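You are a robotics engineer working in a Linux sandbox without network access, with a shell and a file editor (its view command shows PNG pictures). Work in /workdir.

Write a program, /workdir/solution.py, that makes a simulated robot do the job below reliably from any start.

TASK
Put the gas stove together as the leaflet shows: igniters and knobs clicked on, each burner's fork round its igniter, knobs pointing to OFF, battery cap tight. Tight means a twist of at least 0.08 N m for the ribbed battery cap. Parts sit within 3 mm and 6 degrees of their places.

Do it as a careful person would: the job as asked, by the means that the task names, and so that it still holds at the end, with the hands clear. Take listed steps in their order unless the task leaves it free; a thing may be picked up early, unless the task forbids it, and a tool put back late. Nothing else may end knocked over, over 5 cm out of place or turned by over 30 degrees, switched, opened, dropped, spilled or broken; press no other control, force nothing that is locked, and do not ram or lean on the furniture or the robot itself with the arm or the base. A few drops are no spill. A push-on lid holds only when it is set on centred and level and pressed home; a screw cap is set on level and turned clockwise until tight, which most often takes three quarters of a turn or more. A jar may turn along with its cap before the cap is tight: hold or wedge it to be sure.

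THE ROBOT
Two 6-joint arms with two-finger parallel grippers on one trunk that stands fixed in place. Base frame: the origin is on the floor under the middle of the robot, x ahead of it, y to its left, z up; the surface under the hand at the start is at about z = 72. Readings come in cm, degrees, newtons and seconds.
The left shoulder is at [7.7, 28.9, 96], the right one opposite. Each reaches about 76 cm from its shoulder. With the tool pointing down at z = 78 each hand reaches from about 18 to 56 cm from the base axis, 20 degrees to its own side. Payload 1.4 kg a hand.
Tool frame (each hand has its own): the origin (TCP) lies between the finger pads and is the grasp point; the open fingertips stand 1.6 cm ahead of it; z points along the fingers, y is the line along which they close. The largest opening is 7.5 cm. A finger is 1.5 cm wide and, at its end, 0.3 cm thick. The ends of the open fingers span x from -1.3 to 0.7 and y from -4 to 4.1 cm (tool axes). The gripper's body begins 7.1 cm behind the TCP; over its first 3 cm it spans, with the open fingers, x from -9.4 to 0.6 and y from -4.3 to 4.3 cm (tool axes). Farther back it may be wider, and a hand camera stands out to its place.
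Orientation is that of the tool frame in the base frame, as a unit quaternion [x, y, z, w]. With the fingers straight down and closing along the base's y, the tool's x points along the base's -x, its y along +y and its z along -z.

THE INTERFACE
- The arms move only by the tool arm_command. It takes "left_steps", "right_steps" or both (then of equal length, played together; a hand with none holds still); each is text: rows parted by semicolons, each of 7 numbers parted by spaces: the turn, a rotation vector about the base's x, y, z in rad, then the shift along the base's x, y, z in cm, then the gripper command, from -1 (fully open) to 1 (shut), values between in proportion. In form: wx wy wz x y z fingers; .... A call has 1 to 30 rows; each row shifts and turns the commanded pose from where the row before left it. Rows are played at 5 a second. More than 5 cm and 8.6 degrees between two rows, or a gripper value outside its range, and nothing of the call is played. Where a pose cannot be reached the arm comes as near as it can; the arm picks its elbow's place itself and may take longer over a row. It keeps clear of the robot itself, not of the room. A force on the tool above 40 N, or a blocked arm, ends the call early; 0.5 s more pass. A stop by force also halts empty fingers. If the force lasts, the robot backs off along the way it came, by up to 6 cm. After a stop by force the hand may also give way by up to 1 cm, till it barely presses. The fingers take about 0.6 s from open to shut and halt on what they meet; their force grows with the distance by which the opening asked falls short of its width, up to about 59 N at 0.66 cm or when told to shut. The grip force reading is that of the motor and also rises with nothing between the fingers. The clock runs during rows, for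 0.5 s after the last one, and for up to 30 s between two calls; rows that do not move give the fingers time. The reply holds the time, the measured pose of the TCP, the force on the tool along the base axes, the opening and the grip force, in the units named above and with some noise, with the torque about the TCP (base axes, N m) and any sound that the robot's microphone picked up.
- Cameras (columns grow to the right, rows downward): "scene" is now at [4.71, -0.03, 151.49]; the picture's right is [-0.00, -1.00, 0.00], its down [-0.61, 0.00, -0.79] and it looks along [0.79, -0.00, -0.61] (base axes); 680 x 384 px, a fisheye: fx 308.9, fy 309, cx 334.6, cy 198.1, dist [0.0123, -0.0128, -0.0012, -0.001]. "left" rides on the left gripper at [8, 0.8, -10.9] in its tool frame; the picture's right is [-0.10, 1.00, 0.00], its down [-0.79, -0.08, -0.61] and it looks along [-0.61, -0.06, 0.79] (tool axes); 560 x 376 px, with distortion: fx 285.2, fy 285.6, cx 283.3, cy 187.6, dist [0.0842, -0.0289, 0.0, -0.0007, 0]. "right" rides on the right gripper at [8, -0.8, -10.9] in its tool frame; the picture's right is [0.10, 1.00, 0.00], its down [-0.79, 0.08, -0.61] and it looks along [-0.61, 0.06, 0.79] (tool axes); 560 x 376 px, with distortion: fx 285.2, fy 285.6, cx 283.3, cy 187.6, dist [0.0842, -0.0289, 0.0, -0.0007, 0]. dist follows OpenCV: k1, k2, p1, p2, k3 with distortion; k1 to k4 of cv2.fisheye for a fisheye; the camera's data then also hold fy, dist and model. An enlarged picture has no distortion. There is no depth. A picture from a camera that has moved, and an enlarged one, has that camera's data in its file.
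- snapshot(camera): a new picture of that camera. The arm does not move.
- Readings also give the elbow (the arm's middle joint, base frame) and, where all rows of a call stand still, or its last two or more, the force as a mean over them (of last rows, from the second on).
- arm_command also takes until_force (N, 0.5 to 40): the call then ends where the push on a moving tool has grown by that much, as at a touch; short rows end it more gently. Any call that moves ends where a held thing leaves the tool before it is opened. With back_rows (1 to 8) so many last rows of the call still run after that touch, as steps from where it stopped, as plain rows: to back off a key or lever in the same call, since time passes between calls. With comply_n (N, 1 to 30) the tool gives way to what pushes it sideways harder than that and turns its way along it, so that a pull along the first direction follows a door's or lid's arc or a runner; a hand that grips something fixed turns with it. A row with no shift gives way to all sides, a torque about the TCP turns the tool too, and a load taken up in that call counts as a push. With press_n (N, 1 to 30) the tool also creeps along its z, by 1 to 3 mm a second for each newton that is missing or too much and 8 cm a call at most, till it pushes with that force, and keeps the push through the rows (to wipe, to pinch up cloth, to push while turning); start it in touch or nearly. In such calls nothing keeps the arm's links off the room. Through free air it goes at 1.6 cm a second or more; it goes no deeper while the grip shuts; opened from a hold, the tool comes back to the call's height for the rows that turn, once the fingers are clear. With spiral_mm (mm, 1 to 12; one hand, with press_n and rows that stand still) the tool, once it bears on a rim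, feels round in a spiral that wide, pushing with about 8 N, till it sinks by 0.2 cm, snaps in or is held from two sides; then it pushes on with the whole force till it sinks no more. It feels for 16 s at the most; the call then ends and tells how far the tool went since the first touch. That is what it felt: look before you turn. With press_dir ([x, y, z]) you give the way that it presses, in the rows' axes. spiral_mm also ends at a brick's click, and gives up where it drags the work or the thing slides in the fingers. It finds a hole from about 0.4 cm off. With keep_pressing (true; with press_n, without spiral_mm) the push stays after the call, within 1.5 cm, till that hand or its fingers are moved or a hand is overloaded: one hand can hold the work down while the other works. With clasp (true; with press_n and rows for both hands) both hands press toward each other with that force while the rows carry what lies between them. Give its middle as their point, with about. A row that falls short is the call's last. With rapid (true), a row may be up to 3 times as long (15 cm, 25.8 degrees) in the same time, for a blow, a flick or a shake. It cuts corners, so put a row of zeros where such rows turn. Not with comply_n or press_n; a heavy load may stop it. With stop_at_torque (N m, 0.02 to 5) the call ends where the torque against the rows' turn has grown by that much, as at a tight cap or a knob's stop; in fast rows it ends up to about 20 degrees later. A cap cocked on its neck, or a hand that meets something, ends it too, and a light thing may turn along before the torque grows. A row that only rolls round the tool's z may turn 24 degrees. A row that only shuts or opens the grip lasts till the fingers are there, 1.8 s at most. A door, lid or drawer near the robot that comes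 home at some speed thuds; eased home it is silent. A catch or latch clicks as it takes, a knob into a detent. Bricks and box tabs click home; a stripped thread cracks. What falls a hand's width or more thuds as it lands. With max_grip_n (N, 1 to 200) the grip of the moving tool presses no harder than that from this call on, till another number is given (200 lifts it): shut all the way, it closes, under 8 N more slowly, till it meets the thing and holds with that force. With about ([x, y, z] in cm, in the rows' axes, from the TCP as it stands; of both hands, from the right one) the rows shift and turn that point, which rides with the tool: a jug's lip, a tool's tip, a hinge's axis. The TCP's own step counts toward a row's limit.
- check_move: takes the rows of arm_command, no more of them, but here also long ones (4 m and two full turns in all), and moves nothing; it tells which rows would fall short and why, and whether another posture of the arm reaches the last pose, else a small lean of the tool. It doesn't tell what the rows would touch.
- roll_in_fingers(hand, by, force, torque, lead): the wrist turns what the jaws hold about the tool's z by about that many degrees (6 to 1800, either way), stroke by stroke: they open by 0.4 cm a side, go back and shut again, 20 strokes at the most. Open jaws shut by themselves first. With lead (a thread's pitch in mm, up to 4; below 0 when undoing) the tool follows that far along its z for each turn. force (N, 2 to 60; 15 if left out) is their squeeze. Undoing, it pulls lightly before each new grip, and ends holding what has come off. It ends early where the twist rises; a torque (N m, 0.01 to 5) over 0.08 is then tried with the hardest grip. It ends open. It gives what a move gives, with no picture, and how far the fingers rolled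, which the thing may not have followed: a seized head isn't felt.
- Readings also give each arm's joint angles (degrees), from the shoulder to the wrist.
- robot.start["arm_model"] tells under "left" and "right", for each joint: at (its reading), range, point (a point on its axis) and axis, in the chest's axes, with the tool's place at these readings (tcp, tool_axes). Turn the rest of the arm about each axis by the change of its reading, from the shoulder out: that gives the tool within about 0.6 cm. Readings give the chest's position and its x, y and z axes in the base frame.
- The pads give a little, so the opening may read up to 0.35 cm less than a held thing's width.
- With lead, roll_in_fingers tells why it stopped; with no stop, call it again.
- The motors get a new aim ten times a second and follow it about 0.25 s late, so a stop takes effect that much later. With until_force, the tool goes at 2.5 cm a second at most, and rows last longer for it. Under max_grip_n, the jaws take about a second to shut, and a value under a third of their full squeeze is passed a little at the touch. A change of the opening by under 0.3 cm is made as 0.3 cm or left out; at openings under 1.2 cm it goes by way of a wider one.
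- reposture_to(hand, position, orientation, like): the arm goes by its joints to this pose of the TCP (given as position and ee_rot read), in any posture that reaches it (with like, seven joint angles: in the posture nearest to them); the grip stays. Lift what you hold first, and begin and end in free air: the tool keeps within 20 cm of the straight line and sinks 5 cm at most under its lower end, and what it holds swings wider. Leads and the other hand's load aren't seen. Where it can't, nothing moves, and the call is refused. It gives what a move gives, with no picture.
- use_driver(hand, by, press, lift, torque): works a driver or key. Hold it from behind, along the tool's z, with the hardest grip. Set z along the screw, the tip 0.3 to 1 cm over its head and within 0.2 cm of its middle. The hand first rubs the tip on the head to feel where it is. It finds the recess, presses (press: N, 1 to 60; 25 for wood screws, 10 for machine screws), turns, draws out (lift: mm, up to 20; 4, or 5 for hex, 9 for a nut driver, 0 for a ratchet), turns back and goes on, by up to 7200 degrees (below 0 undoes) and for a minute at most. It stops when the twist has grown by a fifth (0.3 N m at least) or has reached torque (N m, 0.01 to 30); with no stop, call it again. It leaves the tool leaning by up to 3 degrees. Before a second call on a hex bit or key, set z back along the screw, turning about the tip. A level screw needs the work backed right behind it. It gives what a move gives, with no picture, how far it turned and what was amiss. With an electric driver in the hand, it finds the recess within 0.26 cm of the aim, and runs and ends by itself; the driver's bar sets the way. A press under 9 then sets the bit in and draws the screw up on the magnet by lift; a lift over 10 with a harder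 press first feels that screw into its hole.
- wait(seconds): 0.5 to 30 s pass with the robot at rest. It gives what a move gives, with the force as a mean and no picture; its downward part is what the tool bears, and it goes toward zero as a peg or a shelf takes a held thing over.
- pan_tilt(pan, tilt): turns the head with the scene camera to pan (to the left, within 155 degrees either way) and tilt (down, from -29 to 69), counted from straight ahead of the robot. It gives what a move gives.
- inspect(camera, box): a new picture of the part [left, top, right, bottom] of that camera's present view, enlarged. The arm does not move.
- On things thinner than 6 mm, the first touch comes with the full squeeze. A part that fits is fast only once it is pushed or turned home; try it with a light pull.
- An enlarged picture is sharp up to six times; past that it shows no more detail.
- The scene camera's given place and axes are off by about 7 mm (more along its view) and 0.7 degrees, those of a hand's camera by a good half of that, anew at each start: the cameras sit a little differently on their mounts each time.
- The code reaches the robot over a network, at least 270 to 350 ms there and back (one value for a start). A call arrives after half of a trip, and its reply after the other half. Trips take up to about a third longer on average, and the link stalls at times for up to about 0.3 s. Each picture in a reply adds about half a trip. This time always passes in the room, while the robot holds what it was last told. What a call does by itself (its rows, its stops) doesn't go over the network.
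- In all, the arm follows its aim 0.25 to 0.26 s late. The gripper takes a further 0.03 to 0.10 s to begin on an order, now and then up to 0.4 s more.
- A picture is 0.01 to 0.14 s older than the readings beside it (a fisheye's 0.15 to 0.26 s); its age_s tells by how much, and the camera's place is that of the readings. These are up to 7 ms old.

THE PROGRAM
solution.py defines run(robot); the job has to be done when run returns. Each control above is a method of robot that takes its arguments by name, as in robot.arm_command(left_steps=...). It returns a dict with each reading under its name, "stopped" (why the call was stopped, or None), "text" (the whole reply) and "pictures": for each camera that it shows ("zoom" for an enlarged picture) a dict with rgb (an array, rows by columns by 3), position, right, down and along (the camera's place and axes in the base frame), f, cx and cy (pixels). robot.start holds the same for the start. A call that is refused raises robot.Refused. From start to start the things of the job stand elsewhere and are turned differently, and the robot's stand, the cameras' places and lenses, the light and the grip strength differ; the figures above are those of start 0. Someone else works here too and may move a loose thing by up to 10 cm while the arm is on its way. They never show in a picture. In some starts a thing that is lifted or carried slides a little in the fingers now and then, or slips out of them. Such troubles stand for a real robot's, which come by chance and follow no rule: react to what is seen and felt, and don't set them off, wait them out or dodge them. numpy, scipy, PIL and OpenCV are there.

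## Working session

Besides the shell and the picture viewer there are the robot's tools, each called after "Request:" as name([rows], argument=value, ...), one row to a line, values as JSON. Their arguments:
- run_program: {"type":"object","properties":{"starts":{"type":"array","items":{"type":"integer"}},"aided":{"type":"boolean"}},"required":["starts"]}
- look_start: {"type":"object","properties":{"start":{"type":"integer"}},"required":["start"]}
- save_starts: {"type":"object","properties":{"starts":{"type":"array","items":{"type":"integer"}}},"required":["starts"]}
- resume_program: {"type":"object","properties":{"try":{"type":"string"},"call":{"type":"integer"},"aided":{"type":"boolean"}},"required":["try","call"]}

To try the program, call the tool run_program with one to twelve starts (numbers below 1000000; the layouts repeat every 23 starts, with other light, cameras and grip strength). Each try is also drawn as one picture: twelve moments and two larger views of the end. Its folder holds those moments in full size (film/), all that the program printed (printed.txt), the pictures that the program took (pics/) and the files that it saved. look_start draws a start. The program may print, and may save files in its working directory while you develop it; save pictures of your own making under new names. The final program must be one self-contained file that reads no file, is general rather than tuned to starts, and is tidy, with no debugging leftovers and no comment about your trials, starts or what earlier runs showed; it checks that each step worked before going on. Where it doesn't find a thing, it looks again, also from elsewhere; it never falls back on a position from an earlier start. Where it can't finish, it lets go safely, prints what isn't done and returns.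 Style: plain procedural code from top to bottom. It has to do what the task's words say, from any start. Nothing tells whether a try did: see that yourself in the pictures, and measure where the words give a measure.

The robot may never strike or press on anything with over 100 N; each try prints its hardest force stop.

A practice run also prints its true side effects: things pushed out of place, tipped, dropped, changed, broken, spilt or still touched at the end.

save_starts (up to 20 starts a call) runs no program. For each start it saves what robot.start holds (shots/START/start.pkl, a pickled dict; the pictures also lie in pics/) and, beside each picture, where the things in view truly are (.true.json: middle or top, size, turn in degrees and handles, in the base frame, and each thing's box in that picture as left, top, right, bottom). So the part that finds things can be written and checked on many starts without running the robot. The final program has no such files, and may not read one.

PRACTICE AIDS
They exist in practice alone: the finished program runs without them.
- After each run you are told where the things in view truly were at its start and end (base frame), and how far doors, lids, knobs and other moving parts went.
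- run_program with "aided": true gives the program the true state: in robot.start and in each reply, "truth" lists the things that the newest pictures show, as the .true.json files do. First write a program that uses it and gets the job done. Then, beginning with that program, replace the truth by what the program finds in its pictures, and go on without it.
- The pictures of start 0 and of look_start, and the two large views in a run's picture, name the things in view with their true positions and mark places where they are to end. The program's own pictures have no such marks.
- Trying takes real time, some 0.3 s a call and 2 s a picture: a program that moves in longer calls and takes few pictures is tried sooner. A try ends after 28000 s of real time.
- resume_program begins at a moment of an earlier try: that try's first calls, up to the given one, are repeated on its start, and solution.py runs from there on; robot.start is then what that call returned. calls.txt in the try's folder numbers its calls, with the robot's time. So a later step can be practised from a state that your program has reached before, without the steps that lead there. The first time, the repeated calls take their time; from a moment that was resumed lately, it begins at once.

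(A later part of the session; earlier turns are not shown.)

```bash
cd /workdir; cat src/a_base.py src/b_shape.py src/c_parts.py
```

```text
"""Assemble the gas stove in the order of its leaflet. Lengths are in cm and angles in degrees."""
from itertools import product

import cv2
import numpy as np
from scipy.spatial.transform import Rotation

UP = np.array([0., 0., 1.])
TABLE = 72.
SIDE = {'left': 1, 'right': -1}


class Setback(Exception):
    """A step did not go as it should."""


# ---------------------------------------------------------------- frames

def turn(vector):
    return Rotation.from_rotvec(np.radians(vector)).as_matrix()


def turn_of(R):
    return np.degrees(Rotation.from_matrix(R).as_rotvec())


def frame(position=(0, 0, 0), R=np.eye(3)):
    T = np.eye(4)
    T[:3, :3], T[:3, 3] = R, position
    return T


def upright(position, yaw=0.):
    return frame(position, turn(UP * yaw))


def inverse(T):
    return frame(-T[:3, :3].T @ T[:3, 3], T[:3, :3].T)


def apply(T, points):
    return np.asarray(points, float) @ T[:3, :3].T + T[:3, 3]


def twist(x, pivot=np.zeros(3)):
    """The motion that turns by x[:3] about the pivot and shifts by x[3:]."""
    R = turn(x[:3])
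    return frame(pivot - R @ pivot + x[3:], R)


def twist_of(T, pivot=np.zeros(3)):
    return np.r_[turn_of(T[:3, :3]), apply(T, pivot) - pivot]


def yaw_of(T):
    return np.degrees(np.arctan2(T[1, 0], T[0, 0]))


def lean_of(T):
    return np.degrees(np.arccos(np.clip(T[2, 2], -1, 1)))


def wrap(angle, period=360):
    return (angle + period / 2) % period - period / 2


def length(vector):
    return np.linalg.norm(vector, axis=-1)


def spread(*deviations):
    return np.diag(np.square(np.array(deviations, float)))


# ---------------------------------------------------------------- shapes

GRAIN = .02


def raster(polygon):
    """A polygon as a bitmap, slightly shrunk so that its own edges never hide behind it."""
    polygon = np.array(polygon, float)
    corner = polygon.min(0) - .2
    cells = np.round((polygon - corner) / GRAIN).astype(np.int32)
    bitmap = np.zeros(cells.max(0)[::-1] + 10, np.uint8)
    cv2.fillPoly(bitmap, [cells], 1)
    return corner, cv2.erode(bitmap, np.ones((5, 5))) > 0


def make_shape(colour, radius, height, profile=None, plates=(), rings=(), walls=(), lines=(), period=0, axes=((0, 0),)):
    """profile: (r, z) polygon turned about each of the axes; plates: ((a, z) polygon, half thickness, yaw, offset).
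    rings (x, y, r, z, side), walls (x, y, r, z0, z1) and lines (start, end, side) are the edges that pictures show.
    A side of 1 or -1 keeps an edge only where it faces toward or away from the eye. Of a black shape
    only the outline shows, and its painted lines, whose side is None."""
    step = np.clip(radius / 14, .12, .5)
    points, tangents, sides = [], [], []
    for x, y, r, z, side in rings:
        a = np.linspace(0, 2 * np.pi, max(20, int(2 * np.pi * r / step)), endpoint=False)
        points.append(np.c_[x + r * np.cos(a), y + r * np.sin(a), z + 0 * a])
        tangents.append(np.c_[-np.sin(a), np.cos(a), 0 * a])
        sides += [side] * len(a)
    for start, end, side in lines:
        along = np.subtract(end, start)
        count = max(2, int(length(along) / step))
        points.append(start + np.outer((np.arange(count) + .5) / count, along))
        tangents.append(np.tile(along / length(along), (count, 1)))
        sides += [side] * count
    return dict(colour=colour, radius=radius, height=height, period=period, walls=walls, axes=axes,
                points=np.vstack(points), tangents=np.vstack(tangents),
                sides=np.array([side or 0 for side in sides]), painted=np.array([side is None for side in sides]),
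                profile=profile and raster(profile),
                plates=[(raster(polygon), half, turn(UP * yaw), offset) for polygon, half, yaw, offset in plates])


def lookup(bitmap, a, z):
    corner, cells = bitmap
    return cells[np.clip(((z - corner[1]) / GRAIN + .5).astype(int), 0, cells.shape[0] - 1),
                 np.clip(((a - corner[0]) / GRAIN + .5).astype(int), 0, cells.shape[1] - 1)]


def inside(shape, points):
    hit = (points[..., 2] > 0) & (points[..., 2] < shape['height']) & (length(points[..., :2]) < shape['radius'] + 2)
    near = points[hit]
    solid = np.zeros(len(near), bool)
    for axis in shape['axes'] if shape['profile'] else ():
        solid |= lookup(shape['profile'], length(near[:, :2] - axis), near[:, 2])
    for bitmap, half, R, offset in shape['plates']:
        local = near @ R
        solid |= (np.abs(local[:, 1] - offset) < half - .04) & lookup(bitmap, local[:, 0], local[:, 2])
    hit[hit] = solid
    return hit


def blocked(shape, points, eye, sense=1):
    """Whether the shape lies between the points and the eye (sense 1) or behind the points (sense -1)."""
    rays = eye - points
    rays *= sense / length(rays)[:, None]
    steps = np.r_[np.arange(.12, 2, .1), np.arange(2, 17, .25)]
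    return inside(shape, points[:, None] + steps[:, None] * rays[:, None]).any(1)


def edges(shape, eye):
    """Points and tangents of the edges that an eye sees, in the shape's frame."""
    away = (eye - shape['points'])[:, :2]
    facing = np.sum(np.cross(shape['tangents'], UP)[:, :2] * away, 1) / length(away)
    keep = (shape['sides'] == 0) | (shape['sides'] * facing > .15)
    points, tangents = [shape['points'][keep]], [shape['tangents'][keep]]
    for x, y, r, z0, z1 in shape['walls']:
        away = eye[:2] - (x, y)
        z = np.linspace(z0, z1, max(2, int((z1 - z0) / .12)) + 2)[1:-1]
        for sense in (1, -1):
            a = np.arctan2(away[1], away[0]) + sense * np.arccos(min(1, r / length(away)))
            points.append(np.c_[x + r * np.cos(a) + 0 * z, y + r * np.sin(a) + 0 * z, z])
            tangents.append(np.tile(UP, (len(z), 1)))
    points, tangents = np.vstack(points), np.vstack(tangents)
    seen = ~blocked(shape, points, eye)
    if shape['colour'] == 'black':
        painted = np.r_[shape['painted'][keep], np.zeros(len(points) - keep.sum(), bool)]
        seen &= painted | ~blocked(shape, points, eye, -1)
    return points[seen], tangents[seen]


def centred(*items):
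    return [(0, 0, *item) for item in items]


def box(a0, a1, z0, z1):
    return [(a0, z0), (a1, z0), (a1, z1), (a0, z1)]


def path(corners, side=0):
    return [(start, end, side) for start, end in zip(corners, corners[1:])]


def plate_edges(outline, half, yaw):
    lines = [line for y in (half, -half) for line in path([(a, y, z) for a, z in outline])]
    lines += [((a, -half, z), (a, half, z), 0) for a, z in outline[1:-1]]
    return [(turn(UP * yaw) @ start, turn(UP * yaw) @ end, side) for start, end, side in lines]


# The stove's frame: x to its right, y to its back, the origin on the table under its middle.
TOP, BURNER_X, BURNER_Y, PANEL_Y, FOOT = 6.2, 10., 3.72, -8.088, 5.55
IGNITER_Y = {-1: BURNER_Y - 3.76, 1: BURNER_Y - 3.165}


def stove_shape():
    rings = [(0, PANEL_Y, 1.035, TOP, 1), (0, PANEL_Y, 1.035, TOP + .74, -1)]
    walls = [(0, PANEL_Y, 1.035, TOP + .1, TOP + .64)]
    for side in (-1, 1):
        x, y = side * BURNER_X, BURNER_Y
        rings += [(x, y, 5.966, TOP, 0), (x, y, 5.966, 3.2, -1), (x, y, 1.613, 5.155, 0), (x, y, .955, 5.005, 0),
                  (x, IGNITER_Y[side], .807, 4.765, 0), (x, IGNITER_Y[side], .34, 4.665, 0),
                  (x, PANEL_Y, 1.455, TOP + .71, -1)]
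        walls.append((x, PANEL_Y, .3, TOP + .9, TOP + 1.6))
        for foot in [(x + a, y + b, .778) for a in (-FOOT, FOOT) for b in (-FOOT, FOOT)]:
            rings += [(*foot, TOP, 1), (*foot, TOP + .455, -1)]
            walls.append((*foot, TOP + .05, TOP + .4))
    rim = path([(20.39, -12, 6.1), (20.39, 12, 6.1)], -1) + path([(19, 13, 6.1), (-19, 13, 6.1)], -1)
    rim += path([(-20.39, 12, 6.1), (-20.39, -12, 6.1)], -1)
    well = [(0, 0), (9.2, 0), (9.2, TOP), (5.97, TOP), (5.97, 3.2), (1.61, 3.2), (1.61, 5.15), (1.1, 5.15), (1.1, 3), (0, 3)]
    return make_shape('light', 23, TOP, well, [(box(-20.4, 20.4, 0, TOP), 5, 0, -8)], rings, walls, rim, 360,
                      ((-BURNER_X, BURNER_Y), (BURNER_X, BURNER_Y)))


def head_shape(r):
    tip, fork = -1.36 - r, []
    for a, b in ((.625, 1.085), (-.625, -1.085)):
        fork += path([(a, .1 - r, 2.3), (a, tip, 2.3), (a, tip, 1.58), (b, tip, 1.58), (b, tip, 2.3), (b, .3 - r, 2.3)])
        fork += path([(a, tip, 2.3), (b, tip, 2.3)])
    profile = [(.93, 0), (1.5, 0), (1.5, 1.5), (r, 1.5), (r, 2.3), (r - .78, 2.3), (r - .78, 2.68), (r - .88, 2.8),
               (r - 1.165, 2.8), (r - 1.165, 2.3), (.93, 2.3)]
    rings = centred((r, 2.3, 0), (r, 1.5, 1), (1.5, 0, 1), (r - 1.165, 2.8, 0), (.93, 2.3, 0), (r - .78, 2.3, 1))
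    return make_shape('light', r, 2.8, profile, [(box(r - .3, -tip, 1.58, 2.3), .23, -90, y) for y in (.855, -.855)],
                      rings, centred((r, 1.5, 2.3), (1.5, 0, 1.5)), fork, 360)


def flame_ring_shape(r):
    return make_shape('brass', r, 1.3, box(r - .57, r, 0, 1.3), walls=centred((r, 0, 1.26)),
                      rings=centred((r - .04, 1.3, -1), (r, 1.26, 1), (r, 0, 1), (r - .56, 1.3, 1), (r - .57, 0, -1)))


def cap_shape(r):
    return make_shape('black', r, 1.5, [(0, 0), (r - .9, 0), (r - .9, .5), (r, .5), (r, 1.25), (0, 1.5)],
                      rings=centred((r, 1.25, 0), (r, .5, 0)), walls=centred((r, .5, 1.25)))


def knob_shape():
    fin = [(-1.59, .92), (-1.59, 2.6), (1.59, 2.6), (1.59, .92)]
    pointer = path([(.17, -1.5, 2.61), (.17, -.14, 2.61), (-.17, -.14, 2.61), (-.17, -1.5, 2.61)], None)
    pointer += [((x, -1.62, 1.2), (x, -1.62, 2.45), None) for x in (.17, -.17)]
    return make_shape('black', 1.785, 2.6, box(0, 1.785, 0, .92), [(box(-1.59, 1.59, .5, 2.6), .45, 90, 0)],
                      centred((1.785, 0, 0), (1.785, .92, 0)), centred((1.785, 0, .92)),
                      plate_edges(fin, .45, 90) + pointer, 360)


def support_shape():
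    prong = [(8.24, 2.38), (8.24, 4.9), (2.22, 4.9), (2.22, 4.07), (7.21, 4.07), (7.21, 2.38)]
    yaws = (45, 135, 225, 315)
    plates = [(outline, half, yaw, 0) for yaw in yaws for outline, half in ((prong, .284), (box(7.52, 8.18, 0, 2), .33))]
    return make_shape('black', 8.27, 4.9, box(7.37, 8.274, 1.75, 2.38), plates,
                      centred(*[(r, z, 0) for r in (7.37, 8.274) for z in (1.75, 2.38)]),
                      [(x, y, .39, .3, 1.75) for x in (-FOOT, FOOT) for y in (-FOOT, FOOT)],
                      [line for yaw in yaws for line in plate_edges(prong, .284, yaw)], 90)


def fingers_shape(opening):
    outline = [(-4.32, .167, -2.54), (-.84, 0, 1.48), (.47, 0, 1.56), (.47, .29, 1.56), (.47, .77, -1.1), (.47, 1.59, -3.04)]
    return make_shape('light', 1, 0, lines=[line for side in (1, -1) for line in
                                            path([(x, side * (opening / 2 + y), z) for x, y, z in outline])])


RACK_CORNERS = [(-12.5, -2), (12.5, -2), (12.5, 2), (-12.5, 2), (-12.5, -2)]
SHAPES = {
    'stove': stove_shape(),
    'rack': make_shape('brass', 11, 2, plates=[(box(-12.5, 12.5, 0, 2), 2, 0, 0)], period=180,
                       lines=path([(*c, 1.97) for c in RACK_CORNERS]) + path([(*c, 0) for c in RACK_CORNERS], 1)),
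    'igniter': make_shape('light', .5, 4.8, [(0, 0), (.3, 0), (.3, 1.03), (.5, 1.03), (.5, 3.9), (.3, 4.3), (.1, 4.3),
                                             (.1, 4.8), (0, 4.8)],
                          rings=centred((.17, .03, 1), (.518, 1.03, 1), (.3, 4.345, 0), (.1, 4.83, -1)),
                          walls=centred((.3, .25, 1.03), (.518, 1.03, 3.9), (.1, 4.4, 4.8))),
    'mixer tube': make_shape('brass', .9, 4, box(.66, .9, 0, 4), walls=centred((.9, .1, 3.9)),
                             rings=centred((.88, 3.97, -1), (.66, 4, 0), (.9, .1, 1))),
    'battery': make_shape('brass', .7, 5, box(0, .7, 0, 4.85), walls=centred((.7, 0, 4.85)),
                          rings=centred((.7, 4.85, 0), (.7, 3.2, 1), (.7, 0, 1))),
    'drip ring': make_shape('light', 6.8, 1.8, [(4.58, 0), (5.9, 0), (5.9, 1.1), (6.8, 1.1), (6.8, 1.8), (6.48, 1.8), (4.58, .3)],
                            rings=centred((4.58, 0, -1), (4.58, .29, 0), (5.68, 1.15, -1), (6.79, 1.8, 0), (6.79, 1.09, 1))),
    'large burner head': head_shape(2.893), 'small burner head': head_shape(2.293),
    'large flame ring': flame_ring_shape(2.846), 'small flame ring': flame_ring_shape(2.246),
    'large burner cap': cap_shape(2.925), 'small burner cap': cap_shape(2.325),
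    'bezel': make_shape('light', 2.3, .8, [(1.51, 0), (2.28, 0), (2.28, .72), (2.2, .8), (1.59, .8), (1.51, .72)],
                        rings=centred((2.2, .8, 0), (2.28, .72, 1), (2.28, 0, 1), (1.59, .8, 0), (1.51, .72, -1), (1.51, 0, -1))),
    'knob': knob_shape(),
    'battery cap': make_shape('black', 1.5, 2.6, [(0, 0), (1.5, 0), (1.5, 2.14), (1.31, 2.6), (0, 2.6)],
                              rings=centred((1.5, 0, 0), (1.5, 2.14, 0), (1.31, 2.6, 0)), walls=centred((1.5, 0, 2.14))),
    'pan support': support_shape(),
}
ON_TABLE = ['rack', 'battery cap', *2 * ['drip ring', 'bezel', 'knob', 'pan support'],
            *[size + part for size in ('large ', 'small ') for part in ('burner head', 'flame ring', 'burner cap')]]
IN_RACK = [('mixer tube', (-10, 0, .6)), ('igniter', (-5, 0, 1)), ('battery', (0, 0, .6)), ('igniter', (5, 0, 1)),
           ('mixer tube', (10, 0, .6))]
# Convex pieces of a finger: x, z, and how far its inner and outer faces lie from the jaw's plane.
FINGER_PIECES = [[(-.86, 1.5, 0, .32), (.48, 1.58, 0, .32), (.48, -1.1, 0, .8), (-4.4, -2.5, .1, 1.9), (.48, -3, 0, 1.65)],
                 [(-4.4, -2.5, .1, 1.9), (.48, -3, 0, 1.65), (-9.9, -4, 0, 2.9), (-9.9, -8, 0, 2.9), (.6, -8, 0, 2.6)],
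                 [(x, z, -4, .6) for x in (-9.4, .6) for z in (-6.3, -9)]]


def handling(width, tip, rims=(), hover=1., weight=.3, grip=25, push=0, aim=.07, stop=0., steep=60, play=2.2, rests=False):
    """How a part is handled. tip: the fingertips' height over its bottom; rims: how high over its seat it meets a rim,
    and how low it must then get; hover: how high it must be to clear what it goes over; push: the force for a click;
    aim: the miss allowed; stop: how high over its seat it is let go; steep: the tool's greatest tilt;
    play: how much wider the fingers open; rests: whether the fingertips come to rest on something before they shut."""
    return dict(width=width, tip=tip, rims=rims, hover=hover, weight=weight, grip=grip, push=push, aim=aim, stop=stop,
                steep=steep, play=play, rests=rests or not tip)


HANDLING = {
    'igniter': handling(1., 1.9, [(.97, .55)], 3., .05, 45, 16, .05),
    'mixer tube': handling(1.8, 2.3, [(1.95, 1.5)], 3.8, .15),
    'drip ring': handling(.8, .5, [(1.1, .9)], 4.8, 1.8, 200, aim=.1, stop=.6, steep=0, play=1.1),
    'large burner head': handling(5.79, 0, [(2.05, 1.6)], 3.9, .8),
    'small burner head': handling(4.59, 0, [(2.05, 1.6)], 3.9, .5),
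    'large flame ring': handling(5.69, 0, [(.5, .25)], 2.4, .7),
    'small flame ring': handling(4.49, 0, [(.5, .25)], 2.4, .5),
    'large burner cap': handling(5.85, 0, [(.5, .75)], 2.4, .7, stop=.3),
    'small burner cap': handling(4.65, 0, [(.5, .75)], 2.4, .5, stop=.3),
    'bezel': handling(4.56, 0, [(.71, .35)], 2.9, .1),
    'battery': handling(1.4, 3.4, [(3.75, 3.3)], 5.6, .25, stop=.7),
    'knob': handling(1., 1.13, [(.8, .46)], 2.7, .15, 45, 16, steep=30, play=1.4, rests=True),
    'battery cap': handling(3., 1., [(2., 1.6), (.65, .95)], 3.8, .1, 15, stop=.65, steep=35),
    'pan support': handling(.57, 3.8, [(.45, .23)], 3., 4.4, 200, aim=.1),
}
# How parts are gripped that are only brought nearer.
FETCHING = {kind: part for kind, part in HANDLING.items() if not part['tip'] or kind == 'pan support'}
FETCHING.update({'knob': handling(3.57, 0, weight=.15, play=1.6), 'battery cap': handling(3., 1.4, weight=.1, grip=15)})


def seat_of(kind, side):
    """Where a part belongs in the stove's frame, on its left (side -1) or right (side 1)."""
    x = side * BURNER_X
    places = {'igniter': (x, IGNITER_Y.get(side), 3.8), 'tube': (x, BURNER_Y, 3.2), 'drip ring': (x, BURNER_Y, 5.1),
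              'head': (x, BURNER_Y, 5.16), 'flame ring': (x, BURNER_Y, 7.46), 'burner cap': (x, BURNER_Y, 8.26),
              'bezel': (x, PANEL_Y, TOP), 'knob': (x, PANEL_Y, 7.1), 'battery': (0, PANEL_Y, 3.19),
              'battery cap': (0, PANEL_Y, TOP), 'support': (x, BURNER_Y, TOP)}
    return next(frame(place) for name, place in places.items() if kind.endswith(name))
```

```bash
cd /workdir; cat src/d_vision.py src/e_find.py
```

```text
# ---------------------------------------------------------------- pictures

def read_picture(data):
    R = Rotation.from_matrix(np.column_stack([data['right'], data['down'], data['along']])).as_matrix()
    rgb = np.asarray(data['rgb'], np.float32)
    return dict(pose=frame(data['position'], R), focus=np.array([data['f'], data.get('fy', data['f'])]),
                middle=np.array([data['cx'], data['cy']]), dist=data.get('dist'), model=data.get('model'),
                rgb=cv2.GaussianBlur(rgb, (0, 0), .8), size=np.array(rgb.shape[1::-1]),
                raw=np.asarray(data['rgb'], np.uint8),  # dev
                hidden=np.zeros(rgb.shape[:2], np.uint8))


def lens(picture, points):
    """Pixels of points given in the camera's frame."""
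    xy = points[..., :2] / np.maximum(points[..., 2:], 1e-2)
    r2, k = np.sum(xy * xy, -1, keepdims=True), picture['dist']
    if picture['model'] == 'fisheye':
        r = np.sqrt(r2) + 1e-9
        t2 = np.arctan(r) ** 2
        xy = xy * np.sqrt(t2) * (1 + t2 * (k[0] + t2 * (k[1] + t2 * (k[2] + t2 * k[3])))) / r
    elif picture['model'] == 'radial':
        r2, p = np.minimum(r2, 2.2), np.array([k[3], k[2]])
        xy = xy * (1 + r2 * (k[0] + r2 * (k[1] + r2 * k[4])) + 2 * np.clip(xy @ p, -.01, .01)[..., None]) + r2 * p
    return xy * picture['focus'] + picture['middle']


def project(picture, points):
    return lens(picture, apply(inverse(picture['pose']), points))


def in_view(picture, pixels):
    cell = np.clip(pixels + .5, 0, picture['size'] - 1).astype(int)
    within = ((pixels > 3) & (pixels < picture['size'] - 4)).all(-1)
    return within & (picture['hidden'][cell[..., 1], cell[..., 0]] == 0)


def normals(picture, points, tangents):
    pixels = project(picture, points)
    along = project(picture, points + .01 * tangents) - pixels
    return pixels, along[:, ::-1] * (-1, 1) / (length(along)[:, None] + 1e-12)


def direction_of(across):
    return np.round(np.arctan2(across[:, 1], across[:, 0]) / (np.pi / 8)).astype(int) % 8


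def edge_maps(picture, blur):
    """How strongly each pixel lies on an edge, for eight directions of the edge's normal."""
    if 'edges' not in picture:
        gx, gy = (cv2.Sobel(picture['rgb'], cv2.CV_32F, *order) / 8 for order in ((1, 0), (0, 1)))
        xx, xy, yy = (gx * gx).sum(2), (gx * gy).sum(2), (gy * gy).sum(2)
        strength, angle = np.sqrt(xx + yy), np.arctan2(2 * xy, xx - yy) / 2
        strength = strength / (strength + 10)
        picture['edges'] = [np.where(picture['hidden'], .06, strength * np.cos(angle - k * np.pi / 8) ** 8)
                            .astype(np.float32) for k in range(8)]
    grow = np.ones((2 * int(blur / 2 + .5) + 1,) * 2)
    return np.array([cv2.GaussianBlur(cv2.dilate(layer, grow), (0, 0), blur * .7) for layer in picture['edges']])


def find_edges(picture, pixels, across, reach):
    """Along each normal, the offset of the best edge within reach, and whether there is one."""
    offsets = np.arange(-reach - 1, reach + 1.01, .5)
    line = (pixels[:, None] + offsets[:, None] * across[:, None]).astype(np.float32)
    colours = cv2.remap(picture['rgb'], line[..., 0], line[..., 1], cv2.INTER_CUBIC, borderMode=cv2.BORDER_REPLICATE)
    slope = length(colours[:, 2:] - colours[:, :-2])
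    before, here, after = slope[:, :-2], slope[:, 1:-1], slope[:, 2:]
    offsets = offsets[2:-2]
    merit = np.where((here > before) & (here >= after), here * np.exp(-.5 * (offsets / (.6 * reach)) ** 2), 0)
    best = np.arange(len(pixels)), merit.argmax(1)
    fine = .25 * (before - after)[best] / np.minimum((before - 2 * here + after)[best], -1e-6)
    return offsets[best[1]] + np.clip(fine, -.5, .5), (merit[best] > 2.5) & in_view(picture, pixels)


def visible_edges(picture, shape, T, others):
    eye = picture['pose'][:3, 3]
    points, tangents = edges(shape, apply(inverse(T), eye))
    points, tangents = apply(T, points), tangents @ T[:3, :3].T
    seen = apply(inverse(picture['pose']), points)[:, 2] > 3
    for other, place in others:
        seen &= ~blocked(other, apply(inverse(place), points), apply(inverse(place), eye))
    return points[seen], tangents[seen]


def search_pose(picture, points, tangents, doubt, pivot):
    """The motion, drawn from the doubt and narrowed in rounds, that best lays the points on the picture's edges."""
    random = np.random.default_rng(0)
    pixels, across = normals(picture, points, tangents)
    keep = np.flatnonzero((np.abs(pixels - picture['size'] / 2) < picture['size'] * .6).all(1))
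    if len(keep) < 12:
        return np.zeros(6)
    keep = random.permutation(keep)[:220]
    layer = direction_of(across[keep])
    root, weight, view = np.linalg.cholesky(doubt).T, np.linalg.inv(doubt), inverse(picture['pose'])
    tries, blur, scale = random.normal(size=(2000, 6)) @ root * 1.2, None, .4
    tries[0] = 0
    while True:
        moved = (points[keep] - pivot) @ turn(tries[:, :3]).transpose(0, 2, 1) + (pivot + tries[:, None, 3:])
        where = lens(picture, apply(view, moved))
        blur = np.clip(np.median(length(where - pixels[keep])) / 5, 2.5, 12) if blur is None else blur * .6
        cell = np.clip(where + .5, 0, picture['size'] - 1).astype(int)
        score = edge_maps(picture, blur)[layer, cell[..., 1], cell[..., 0]]
        score = np.where((np.abs(cell - where) < 1).all(-1), score, .06).mean(1)
        best = tries[np.argsort(.002 * np.sum(tries @ weight * tries, 1) - score)[:20]]
        if blur < 1.6:
            return best[0]
        tries = np.vstack([best, np.repeat(best, 45, 0) + random.normal(size=(900, 6)) @ root * scale])
        scale *= .5


def fit_pose(picture, shape, T, doubt, others=(), pivot=None, search=True):
    """Fit a shape's pose to the picture, from T with the given covariance of twists about the pivot.
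    Gives the pose, the share of its edges that the picture confirms, and the doubt that is left."""
    pivot = apply(T, UP * shape['height'] / 2) if pivot is None else pivot
    x, start = np.zeros(6), T
    if search:
        x = search_pose(picture, *visible_edges(picture, shape, T, others), doubt, pivot)
    zoom = np.clip(picture['focus'][0] / 600, 1, 1.6)
    # Blur and shading shift an outline slightly, so its size tells the distance only roughly.
    depth = np.r_[0, 0, 0, pivot - picture['pose'][:3, 3]] * .025 / max(shape['radius'], shape['height'] / 2)
    for reach in np.array([5, 3.5, 2.5, 2.5]) * zoom:
        T = twist(x, pivot) @ start
        if reach > 3 * zoom:
            points, tangents = visible_edges(picture, shape, T, others)
            points, tangents = apply(start @ inverse(T), points), tangents @ T[:3, :3] @ start[:3, :3].T
        if len(points) < 12:
            return start, 0., doubt
        pixels, across = normals(picture, apply(twist(x, pivot), points), tangents @ turn(x[:3]).T)
        offsets, found = find_edges(picture, pixels, across, reach)
        goal = pixels + offsets[:, None] * across
        for _ in range(3):
            misses = [np.sum((project(picture, apply(twist(x + dx, pivot), points)) - goal) * across, 1)[found]
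                      for dx in np.vstack([np.zeros(6), 1e-3 * np.eye(6)])]
            slopes = (np.array(misses[1:]) - misses[0]) / 1e-3
            trust = 1 / (1 + (misses[0] / (.25 * reach)) ** 2) / zoom ** 2
            information = slopes * trust @ slopes.T
            evidence = information @ x - slopes @ (trust * misses[0])
            x = np.linalg.solve(information + np.linalg.inv(doubt + np.outer(depth, depth)), evidence)
    share = np.sum(np.abs(misses[0]) < .8 * zoom) / max(in_view(picture, pixels).sum(), 25)
    x = doubt @ np.linalg.solve(doubt + np.outer(depth, depth), x)
    information = np.linalg.solve(np.eye(6) + information @ np.outer(depth, depth), information)
    return twist(x, pivot) @ start, share, np.linalg.inv(information + np.linalg.inv(doubt))
# ---------------------------------------------------------------- finding things

def colours(picture):
    """How far each pixel looks like the table, and like light, black and brass things, judged against the table's
    own colour. What is dark and has the table's tint may be a shadow or a black thing."""
    if 'colours' not in picture:
        rgb = picture['rgb'] + 2
        green = (rgb[..., 1] > 1.1 * rgb[..., 0]) & (rgb[..., 1] > 1.05 * rgb[..., 2])
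        red, light, blue = np.log(rgb / np.median(rgb[green] if green.any() else rgb[0], 0)).transpose(2, 0, 1)
        dark, tinted = light < -.8, red - light > .11
        brass = tinted & (blue - red < -.55)
        picture['colours'] = dict(table=~tinted * np.where(dark, .6, 1), black=(dark & ~brass) * np.where(tinted, 1, .7),
                                  brass=brass, light=tinted & ~dark & ~brass)
    return picture['colours']


def share_of(picture, colour, points):
    """The share of the points that show a colour; a point out of sight counts as a third."""
    pixels = project(picture, points)
    cell = np.clip(pixels + .5, 0, picture['size'] - 1).astype(int)
    return np.where(in_view(picture, pixels), colours(picture)[colour][cell[..., 1], cell[..., 0]], .33).mean(-1)


def samples(shape):
    """Points that show a shape's colour from above, and points in the air around it."""
    if 'body' not in shape:
        reach = shape['radius'] + 1.4
        points = np.random.default_rng(0).uniform((-reach, -reach, 0), (reach, reach, shape['height']), (60000, 3))
        solid = inside(shape, points)
        upper = ~inside(shape, points + UP * .2) & (points[:, 2] > .4 * shape['height'])
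        shape['body'] = points[solid & (upper | (shape['colour'] == 'black'))][:70]
        beside = [inside(shape, points + .7 * np.array([np.cos(a), np.sin(a), 0])) for a in np.arange(8) * np.pi / 4]
        shape['air'] = points[~solid & np.any(beside, 0)][:200]
    return shape['body'], shape['air']


def likeness(picture, kind, places, yaw):
    """From -1 to 1, how well the colours at these nearby places match a thing of this kind."""
    shape, R = SHAPES[kind], turn(UP * yaw)
    body, air = samples(shape)
    eye = (picture['pose'][:3, 3] - places.mean(0)) @ R
    air = air[~blocked(shape, air, eye) & ~blocked(shape, air, eye, -1)]
    body, air = (places[:, None] + points @ R.T for points in (body, air))
    around = share_of(picture, 'table', air) - share_of(picture, shape['colour'], air)
    return share_of(picture, shape['colour'], body) + (around - 1) / 2


def table_grid(middle, reach, step):
    x, y = np.meshgrid(np.arange(-reach, reach, step), np.arange(-reach, reach, step))
    return np.c_[middle[0] + x.ravel(), middle[1] + y.ravel(), np.full(x.size, TABLE)]


def hide(picture, points, margin):
    """Leave out the part of a picture that lies within these points' outline."""
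    points = apply(inverse(picture['pose']), points)
    if (points[:, 2] > 1).sum() > 2:
        hull = cv2.convexHull(np.clip(lens(picture, points[points[:, 2] > 1]), -9000, 9000).astype(np.int32))
        cv2.fillPoly(picture['hidden'], [hull], 1)
        cv2.polylines(picture['hidden'], [hull], True, 1, 2 * margin)
        picture.pop('edges', None)


def pointer_merit(picture, T):
    """Below zero unless a knob's fin is plainly brighter on the side where its pointer should be."""
    line = np.array([(0, y, 2.6) for y in (-1.3, -.9, -.5, .5, .9, 1.3)])
    cell = np.clip(project(picture, apply(T, line)) + .5, 0, picture['size'] - 1).astype(int)
    brightness = picture['rgb'][cell[:, 1], cell[:, 0], 1]
    return np.clip(np.log((brightness[:3].mean() + 5) / (brightness[3:].mean() + 5)) - 1.2, -1, .1)


def find_fin(picture, T):
    """A knob's pose, turned so that its fin lies on the picture's edges and its pointer on a bright line."""
    poses, merits, maps = [T @ upright((0, 0, 0), yaw) for yaw in range(0, 360, 8)], [], edge_maps(picture, 2)
    for pose in poses:
        pixels, across = normals(picture, *visible_edges(picture, SHAPES['knob'], pose, ()))
        cell = np.clip(pixels + .5, 0, picture['size'] - 1).astype(int)
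        merits.append(maps[direction_of(across), cell[:, 1], cell[:, 0]].mean() + pointer_merit(picture, pose) / 8)
    return poses[np.argmax(merits)]


def find_fork(picture, kind, T):
    """A burner head's pose, turned so that its fork lies on the picture's edges and on a light colour."""
    along, maps = -SHAPES[kind]['radius'] - np.linspace(.15, 1.3, 6), edge_maps(picture, 1.5)
    prongs, gaps, sides = ([(x, y, 2.3) for x in across for y in along]
                           for across in ((-.85, .85), (-1.6, 0, 1.6), (-1.08, -.62, .62, 1.08)))
    poses, merits = [T @ upright((0, 0, 0), yaw) for yaw in range(0, 360, 3)], []
    for pose in poses:
        pixels, across = normals(picture, apply(pose, sides), pose[:3, 1])
        cell = np.clip(pixels + .5, 0, picture['size'] - 1).astype(int)
        light = share_of(picture, 'light', apply(pose, prongs)) - share_of(picture, 'light', apply(pose, gaps)) / 2
        merits.append(maps[direction_of(across), cell[:, 1], cell[:, 0]].mean() + light / 2)
    return poses[np.argmax(merits)]


def find_prongs(picture, T):
    """A pan support's pose, turned so that its prongs lie on black."""
    prongs = [(x * a, y * a, 4.5) for a in np.linspace(1.8, 4.8, 9) for x in (-1, 1) for y in (-1, 1)]
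    return max((T @ upright((0, 0, 0), yaw) for yaw in sorted(range(-45, 45, 3), key=abs)),
               key=lambda pose: share_of(picture, 'black', apply(pose, prongs)))


def fit_thing(picture, kind, T, doubt, others=()):
    """As fit_pose, for a loose thing whose fork, prongs or pointer may lie another way than T has it."""
    fit = fit_pose(picture, SHAPES[kind], T, doubt, others)
    if kind.endswith(('head', 'support', 'knob')) and fit[1] > 0:
        turned = (find_fin(picture, fit[0]) if kind == 'knob' else
                  find_fork(picture, kind, fit[0]) if kind.endswith('head') else find_prongs(picture, fit[0]))
        if abs(wrap(yaw_of(turned) - yaw_of(fit[0]))) > 5:
            again = fit_pose(picture, SHAPES[kind], upright((*turned[:2, 3], T[2, 3]), yaw_of(turned)),
                             doubt / 4 + spread(0, 0, 3, 0, 0, 0), others)
            return max(again, fit, key=lambda fit: fit[1] + pointer_merit(picture, fit[0])) if kind == 'knob' else again
    return fit


def refine(picture, kind, place, yaw):
    """The merit and the pose of a thing that stands near a place."""
    T, share, _ = fit_thing(picture, kind, upright(place, yaw), spread(.2, .2, 15, .4, .4, .1))
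    return share + likeness(picture, kind, T[None, :3, 3], yaw_of(T))[0] + (kind == 'knob') * pointer_merit(picture, T), T


def sightings(picture, kind, grid, count):
    """Likely poses of things of a kind on the table, each with its merit."""
    shape, found = SHAPES[kind], []
    step = {'rack': 6, 'pan support': 15}.get(kind, 30)
    for yaw in np.arange(0, 180 if kind == 'knob' else shape['period'] or 1, step):
        body, air = (points @ turn(UP * yaw).T for points in samples(shape))
        places = grid[share_of(picture, shape['colour'], grid[:, None] + body[:3]) > .3]
        places = places[share_of(picture, shape['colour'], places[:, None] + body[:12]) > .5]
        places = places[share_of(picture, 'table', places[:, None] + air[:30]) > .15]
        cells = np.round(places[:, :2] / (.14 * (picture['pose'][2, 3] - TABLE))) @ (1, 1000)
        for cell in np.unique(cells):
            near = places[cells == cell]
            found += [(merit, place, yaw) for merit, place in zip(likeness(picture, kind, near, yaw), near) if merit > .4]
    chosen = []
    for merit, place, yaw in sorted(found, key=lambda item: -item[0]):
        if len(chosen) < count and all(length(place - other[:3, 3]) > shape['radius'] + 1.5 for _, other in chosen):
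            chosen.append(refine(picture, kind, place, yaw))
    return chosen


def find_things(pictures, wanted, grid):
    """Poses of the wanted kinds (a list, with repeats) among the grid's places. Big things are found first
    and then left out of the pictures, so that no piece of them passes for a small thing."""
    things, wanted = [], list(wanted)
    for least, most in ((4, 99), (2, 4), (0, 2)):
        kinds = {kind for kind in wanted if least < SHAPES[kind]['radius'] <= most}
        found = []
        for picture in pictures:
            places = grid[in_view(picture, project(picture, grid))]
            found += [(merit, kind, T) for kind in kinds
                      for merit, T in sightings(picture, kind, places, wanted.count(kind) + 1 + (most < 5))]
        for merit, kind, T in sorted(found, key=lambda item: -item[0]):
            free = all(length(T[:3, 3] - thing['pose'][:3, 3]) > 2.5 for thing in things)
            note('sighting', kind, merit, T[:3, 3], yaw_of(T), free and kind in wanted, level=2)  # dev
            if merit > 1.1 and kind in wanted and free:
                wanted.remove(kind)
                things.append(dict(kind=kind, pose=T))
                for picture in pictures:
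                    hide(picture, apply(T, SHAPES[kind]['points']), 1)
    return things


def find_stove(picture):
    """The stove's rough pose: a light top with two dark wells, and free table in front and at the sides."""
    top = [(x, y, TOP) for x in (-18.5, 0, 18.5) for y in (-11.5, -4, 3.7, 11.5)] + [(x, -4, TOP) for x in (-10, 10)]
    floor = [(x + a, BURNER_Y + b, 3.2) for x in (-10, 10) for a, b in ((-3, 1), (3, 1), (-2, 3.5), (2, 3.5))]
    around = [(x, y, TOP) for x in (-22.5, 22.5) for y in (-8, 0, 10)] + [(x, -14.5, 0) for x in (-18, -14, 14, 18)]
    grid, best = table_grid((50, 0), 80, 1.), (.5, None)
    grid = grid[share_of(picture, 'light', grid[:, None] + np.array(top)[5:7]) > .4]
    for yaw in range(-150, -29, 5):
        merit = sum(share_of(picture, colour, grid[:, None] + np.array(points) @ turn(UP * yaw).T)
                    for colour, points in (('light', top), ('black', floor), ('table', around))) / 3
        if len(grid) and merit.max() > best[0]:
            best = merit.max(), upright(grid[merit > merit.max() - .01].mean(0), yaw)
    return best[1]
```

```bash
cd /workdir; cat src/f_arm.py
```

```text
# ---------------------------------------------------------------- arms

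UPPER_ARM, FOREARM, WRIST_LINK, ELBOW_BEND = 26.4, 25.225, 7.4, 13.77
WRIST = np.array([-4.4, 0, -16.63])
LOWEST, HIGHEST = np.array([-148, -88, 16, -84, 2, -118]), np.array([173, 118, 175, 84, 178, 118])
PARKED = np.array([-85., 0, 97, 82, 90, 0])
PLATFORM = np.array([16.3, 41.5, 83.5])
# Per joint: stiffness in N cm a radian, how far it trails a moving command, and how far it sags.
STIFFNESS = 100 * np.array([80, 80, 80, 13, 13, 13])
LAG, SAG = np.array([.4, 1.45, .8, 1., .8, .78]), np.array([0, .33, .15, 0, 0, 0])
SHOULDER = np.eye(6)[1]
# How a wrist joint answers a short pulse: the size at which it starts to move, and its share of the rest.
PULSE_START, PULSE_GAIN = np.array([1.35, 1.35, 1.1]), .4


def forward(side, q):
    """The tool's pose at these joint angles."""
    heading = turn(UP * -side * q[0])
    pitches = np.radians([q[1], q[1] + q[2] - ELBOW_BEND, q[1] + q[2] + q[3]])
    links = np.array([UPPER_ARM, FOREARM, WRIST_LINK])
    wrist = (6, 30 * side, 96) + heading @ (2 + links @ np.sin(pitches), 0, links @ np.cos(pitches))
    R = heading @ Rotation.from_euler('YXZ', [q[1] + q[2] + q[3], side * (90 - q[4]), -side * q[5]], True).as_matrix()
    return frame(wrist - R @ WRIST, R)


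def backward(side, T):
    """The joint angles for a pose of the tool, and the length of arm left to spare."""
    wrist = apply(T, WRIST) - (6, 30 * side, 96)
    heading = np.degrees(np.arctan2(wrist[1], wrist[0]))
    pitch, swing, roll = Rotation.from_matrix(turn(UP * -heading) @ T[:3, :3]).as_euler('YXZ', True)
    out = length(wrist[:2]) - 2 - WRIST_LINK * np.sin(np.radians(pitch))
    up = wrist[2] - WRIST_LINK * np.cos(np.radians(pitch))
    bend = np.arccos(np.clip((out ** 2 + up ** 2 - UPPER_ARM ** 2 - FOREARM ** 2) / (2 * UPPER_ARM * FOREARM), -1, 1))
    shoulder = np.degrees(np.arctan2(out, up) - np.arctan2(FOREARM * np.sin(bend), UPPER_ARM + FOREARM * np.cos(bend)))
    elbow = np.degrees(bend) + ELBOW_BEND
    q = np.array([-side * heading, shoulder, elbow, pitch % 360 - shoulder - elbow, 90 - side * swing, -side * roll])
    return q, UPPER_ARM + FOREARM - np.hypot(out, up)


def tool_pose(arm, q=None, errors=None):
    """Where the tool truly is at these readings, by the arm's calibrated errors."""
    q, errors = arm['q'] if q is None else q, arm['errors'] if errors is None else errors
    sag = errors[18:] * (np.sin(np.radians([q[1], q[1] + q[2], q[1] + q[2] + q[3]])) - (.8, .8, .4))
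    T = forward(arm['side'], q + errors[6:12] + np.r_[0, sag, 0, 0])
    return twist(errors[:6], np.array([55., 0, TABLE])) @ T @ twist(errors[12:18])


def angles_for(arm, T):
    """The readings at which the tool truly has this pose, and the length of arm left to spare."""
    read = T
    for _ in range(3):
        q, spare = backward(arm['side'], read)
        read = forward(arm['side'], q) @ inverse(tool_pose(arm, q)) @ T
    return backward(arm['side'], read)


def clear_of_body(T):
    """Whether the gripper and its camera keep the distance that the robot wants from its own platform and shoulders."""
    corners = [(x, y, z) for x in (-9.4, -4.4, .6) for y in (-6.5, 6.5) for z in (-4.6, -7.3, -10)]
    points = np.abs(apply(T, [(8, 0, -10.9), *corners]))
    gaps = length(np.maximum(points - PLATFORM, 0))
    return gaps[0] > 3.2 and gaps.min() > .7 and length(points[:, :2] - (6, 30)).min() > 9.6


def feasible(arm, q):
    """An arm that is folded tightly follows its commands badly, so that counts as a limit too."""
    return (q > LOWEST + 4).all() and (q < HIGHEST - 4).all() and q[2] < 154 and clear_of_body(forward(arm['side'], q))


def can_reach(arm, T, margin):
    q, spare = angles_for(arm, T)
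    return spare > margin and feasible(arm, q)


def heading(arm, point):
    return np.degrees(np.arctan2(point[1] - 30 * arm['side'], point[0] - 6))


def jacobian(arm, q, point):
    """Turn and shift of a point of the tool for a degree of each joint."""
    T = forward(arm['side'], q)
    return np.array([twist_of(forward(arm['side'], q + dq) @ inverse(T), apply(T, point)) for dq in .01 * np.eye(6)]).T * 100


def yielding(arm, q, force, point):
    """How far the commands must lie beyond the joints for this point of the tool to exert a force."""
    return np.degrees(np.degrees(jacobian(arm, q, point)[3:].T @ force) / STIFFNESS)


def take_readings(arm, reply):
    name = arm['name']
    T = frame(reply[name + '_position'], Rotation.from_quat(reply[name + '_ee_rot']).as_matrix())
    arm.update(read=T, q=backward(arm['side'], T)[0], width=reply[name + '_width'], stopped=reply.get('stopped'))
    if arm['held'] and 'snap' in str(reply.get('heard')):
        arm['held']['clicked'] = True
    arm.update(force=np.array(reply[name + '_wrist_force']), torque=np.array(reply[name + '_wrist_torque']))  # dev


def load_offset(arm, q):
    held = arm['held']
    return yielding(arm, q, UP * held['weight'], held['in_hand'][:3, 3]) - SAG if held else -SAG


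def bearing(arm):
    """The command that keeps the arm and its load where they are."""
    return forward(arm['side'], arm['q'] + load_offset(arm, arm['q']))


def renew_aim(arm, shift=np.zeros(3)):
    """Shift clear and give the arm a command that is known exactly, as it is not for either arm after a stop."""
    robot, name, shift = arm['robot'], arm['name'], shift + (bearing(arm) - arm['read'])[:3, 3]
    shift -= turn(UP * heading(arm, arm['read'][:3, 3]))[:, 0] * np.clip(1 - backward(arm['side'], frame(shift) @ arm['read'])[1], 0, 2)
    rows = [' '.join(f'{value:.4f}' for value in (0, 0, 0, *shift * share, arm['grip'])) for share in (0, 0, .25, .25, .25, .25)]
    take_readings(arm, robot.arm_command(**{name + '_steps': ';'.join(rows)}))
    T = bearing(arm)
    try:
        take_readings(arm, robot.reposture_to(hand=name, position=list(T[:3, 3]),
                                              orientation=list(Rotation.from_matrix(T[:3, :3]).as_quat())))
        arm['unsure'].discard(name)
    except robot.Refused as refusal:
        print(f'The {name} arm keeps its old command: {refusal}')
    arm.update(aim=T, aim_q=backward(arm['side'], T)[0])


def play(arm, commands, **options):
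    """Command these joint angles, a row each, with rows in between where a step is too long."""
    rows = []
    for goal in commands:
        start, goal = arm['aim_q'], np.clip(goal, LOWEST, HIGHEST)
        for count in range(1, 99):
            poses = [arm['aim']] + [forward(arm['side'], q) for q in np.linspace(start, goal, count + 1)[1:]]
            steps = np.array([twist_of(b @ inverse(a), a[:3, 3]) for a, b in zip(poses, poses[1:])])
            if length(steps[:, :3]).max() < 8.4 and length(steps[:, 3:]).max() < 4.8:
                break
        rows += [' '.join(f'{value:.6f}' for value in (*np.radians(step[:3]), *step[3:], arm['grip'])) for step in steps]
        arm.update(aim=poses[-1], aim_q=goal)
    for first in range(0, len(rows), 30):
        reply = arm['robot'].arm_command(**{arm['name'] + '_steps': ';'.join(rows[first:first + 30])}, **options)
        take_readings(arm, reply)
        if reply['stopped']:
            note('STOP', reply['stopped'])  # dev
            arm.update(aim=arm['read'], aim_q=arm['q'])
            arm['unsure'].update(SIDE)
            raise Setback(reply['stopped'])


def lead(change):
    """What a command must add to a change of the joints to make up for their friction."""
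    return LAG * np.clip(change / .3, -1, 1)


def glide(arm, waypoints, speed=4., force=np.zeros(3), point=np.zeros(3), **options):
    """Move through these joint angles at about `speed` cm a row, against a force that grows on the way."""
    path = [arm['q']]
    for goal in waypoints:
        a, b = forward(arm['side'], path[-1]), forward(arm['side'], goal)
        way = max(length(b[:3, 3] - a[:3, 3]), np.abs(goal - path[-1]).max() * .6)
        path += list(np.linspace(path[-1], goal, int(way / speed) + 2)[1:])
    leads = [lead(path[min(k + 3, len(path) - 1)] - path[max(k - 3, 0)]) for k in range(1, len(path))]
    push = yielding(arm, path[-1], force, point)
    commands = [q + leads[k] + load_offset(arm, q) + push * (k + 1) / len(leads) for k, q in enumerate(path[1:])]
    # An arm that rests far from its command counts as blocked, so under a heavy load the lead is taken off in time.
    far = length((forward(arm['side'], commands[-1]) - forward(arm['side'], path[-1]))[:3, 3]) > 6
    play(arm, commands + [commands[-1], commands[-1] - far * leads[-1]], **options)
    note('glide', arm['name'], reach_of(arm), leads[-1], arm['q'] - path[-1], level=4)  # dev


def straight(arm, T):
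    """Joint angles along the straight line from where the tool is to a pose."""
    here = tool_pose(arm)
    change = twist_of(T @ inverse(here), here[:3, 3])
    count = int(max(length(change[3:]) / 3, length(change[:3]) / 8)) + 1
    return [angles_for(arm, twist(change * (k + 1) / count, here[:3, 3]) @ here)[0] for k in range(count)]


def raised(T, rise):
    return frame(UP * rise) @ T


def drawn_in(arm, T):
    """Joint angles for a pose, brought nearer if the arm would be almost straight, where it moves unsurely."""
    outward = turn(UP * heading(arm, T[:3, 3]))[:, 0]
    return angles_for(arm, frame(-outward * max(1.5 - angles_for(arm, T)[1], 0)) @ T)[0]


def level_way(arm, start, end):
    """Joint angles that swing the tool round the shoulder from one pose to another and keep its load level."""
    swing = lambda angle: twist(np.r_[0, 0, angle, 0, 0, 0], np.array([6., 30 * arm['side'], 0]))
    a, b = heading(arm, start[:3, 3]), heading(arm, end[:3, 3])
    first = swing(-a) @ start
    short = twist_of(swing(-b) @ end @ inverse(first), first[:3, 3])
    long = np.r_[short[:3] * (1 - 360 / (length(short[:3]) + 1e-6)), short[3:]]
    shares = np.linspace(0, 1, int(max(abs(b - a), length(short[:3]), 2 * length(short[3:])) / 12) + 2)
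    ways = [[drawn_in(arm, swing(a + (b - a) * t) @ twist(change * t, first[:3, 3]) @ first) for t in shares]
            for change in ([short, long] if length(short[:3]) > 120 else [short])]
    return min(ways, key=lambda way: np.abs(np.diff(way, axis=0)).sum())[1:-1]


def follow(arm, way):
    """Glide along a way and see that the arm arrives. Where it had to give way, its command is no longer known."""
    glide(arm, way)
    if np.abs(arm['q'] - way[-1]).max() > 4.5:
        note('ASTRAY', arm['q'] - way[-1], level=0)  # dev
        renew_aim(arm)
        glide(arm, way[-1:])
    if length((arm['read'] - forward(arm['side'], way[-1]))[:3, 3]) > 3:
        raise Setback(f"the {arm['name']} arm does not get where it is sent")


def travel(arm, T):
    """Go to a pose: straight up, across at a height that clears everything, and straight down."""
    if arm['name'] in arm['unsure']:
        renew_aim(arm)
    here = tool_pose(arm)
    level = TABLE + TOP + 8.5 + (max(arm['held']['depth'], 1.6) if arm['held'] else 1.6)
    if length(T[:2, 3] - here[:2, 3]) < 2.5 and length(turn_of(T[:3, :3] @ here[:3, :3].T)) < 12:
        return follow(arm, straight(arm, T))
    up, down = ([raised(pose, rise) for rise in np.arange(0, max(level - pose[2, 3], 0) + 2.5, 3)] for pose in (here, T))
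    across = level_way(arm, up[-1], down[-1]) if arm['held'] else []
    follow(arm, [drawn_in(arm, pose) for pose in up[1:]] + across + [drawn_in(arm, pose) for pose in down[::-1]])


def park(arm):
    if np.abs(arm['q'] - PARKED).max() > 10:
        if arm['name'] in arm['unsure']:
            renew_aim(arm)
        here = tool_pose(arm)
        way = [drawn_in(arm, raised(here, rise)) for rise in np.arange(3, TABLE + 20 - here[2, 3], 3)]
        follow(arm, way + [np.r_[(2 * arm['q'][0] + PARKED[0]) / 3, PARKED[1:]], PARKED])


def make_room(job, arm=None):
    """Park every arm but this one."""
    for other in job['arms'].values():
        if other is not arm:
            park(other)


def pulse(arm, change):
    """Shift the wrist's joints by less than their friction allows a steady command to: by one short push each."""
    q, sense = arm['q'], ((change < 0).astype(int), np.arange(3))
    rest = q + load_offset(arm, q)
    push = np.sign(change) * (arm['pulse'][sense] + np.abs(change) / PULSE_GAIN)
    play(arm, [rest, rest + np.r_[0, 0, 0, push * min(1, 8 / length(push))], rest])
    moved = (arm['q'] - q)[3:] + (np.sum((arm['q'] - q)[1:3]), 0, 0)
    short = (change - moved) * np.sign(change) / PULSE_GAIN
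    arm['pulse'][sense] += np.clip(.6 * short + .15 * (np.abs(moved) < .06), -.6, .6) * (change != 0)
    arm['pulse'] = np.clip(arm['pulse'], PULSE_START - 1, PULSE_START + 1.2)
    note('pulse', change, moved, level=3)  # dev
    return moved


def poise(arm, T, point):
    """Go to where the shoulder alone can lower a point of the tool to where the pose T has it."""
    q = angles_for(arm, T)[0]
    glide(arm, straight(arm, tool_pose(arm, q + SHOULDER * .9 / jacobian(arm, q, point)[5, 1])), 2)
    height = apply(tool_pose(arm), point)[2] - apply(T, point)[2]
    if height < .4:
        lower_by_shoulder(arm, height - .9, point, 0.)


def settle(arm, T, point, sideways, turning=99., along=None, pulses=9):
    """Aim a point of the tool, by pulses of the wrist, so that lowering the shoulder (or else a move along
    the given direction) brings it to where the pose T has it. Gives the miss that is left."""
    stuck = 0
    for _ in range(pulses):
        here, J = tool_pose(arm), jacobian(arm, arm['q'], point)
        miss = twist_of(T @ inverse(here), apply(here, point))
        way = J[:, 1] if along is None else np.r_[0, 0, 0, along]
        off = length(np.cross(miss[3:], way[3:])) / length(way[3:])
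        first = 2 if abs(miss[2]) > turning else 3
        if off < sideways and first == 3 or stuck > 2:
            break
        change = np.zeros(3)
        change[:5 - first] = np.linalg.solve(np.c_[way, J[:, 3:8 - first]][first:], miss[first:])[1:]
        change *= (np.abs(change) * length(J[3:, 3:].T) > .5 * sideways) | (first == 2)
        if not change.any():
            break
        stuck = stuck + 1 if length(pulse(arm, change * min(1, 1.6 / np.abs(change).max()))) < .08 else 0
    note('settled', _, 'off', off, 'dz', miss[5], 'turn', miss[:3], level=2)  # dev
    return off


def lower_by_shoulder(arm, drop, point, force=1.5):
    """Lower a point of the tool while friction holds all other joints still. Gives how far it sank."""
    q, height = arm['q'], apply(tool_pose(arm), point)[2]
    change = SHOULDER * (np.sign(drop) * LAG[1] - drop / jacobian(arm, q, point)[5, 1]) + yielding(arm, q, -UP * force, point)
    play(arm, [q + load_offset(arm, q) + change * share for share in (.6, .85, 1, 1)])
    note('lower', drop, height - apply(tool_pose(arm), point)[2], force, reach_of(arm), level=3)  # dev
    return height - apply(tool_pose(arm), point)[2]


def touch_down(arm, drop, point):
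    """Lower a point of the tool until it rests on what is expected about that far below."""
    for expected in (max(drop, 0), 0):
        if lower_by_shoulder(arm, expected + .55, point) < expected + .3:
            return


def set_opening(arm, opening):
    arm['grip'] = round(float(np.clip(1 - opening / 3.75, -1, 1)), 4)


def open_to(arm, opening):
    """Open the fingers, with the arm left at rest where it is."""
    arm['held'] = None
    play(arm, [arm['q']])
    set_opening(arm, opening)
    play(arm, [arm['aim_q']] * 2)


def rise_clear(arm):
    """After a setback, take the hand up from where it is. Empty fingers open a little and draw back first."""
    if not arm['held']:
        set_opening(arm, max(arm['width'] + 1.2, 3.75 * (1 - arm['grip'])))
        renew_aim(arm, -2.5 * arm['read'][:3, 2])
    renew_aim(arm, UP * 4)


def squeeze(arm, force):
    arm['grip'] = 1
    play(arm, [arm['aim_q']], max_grip_n=force)
    play(arm, [arm['aim_q']] * 2)
```

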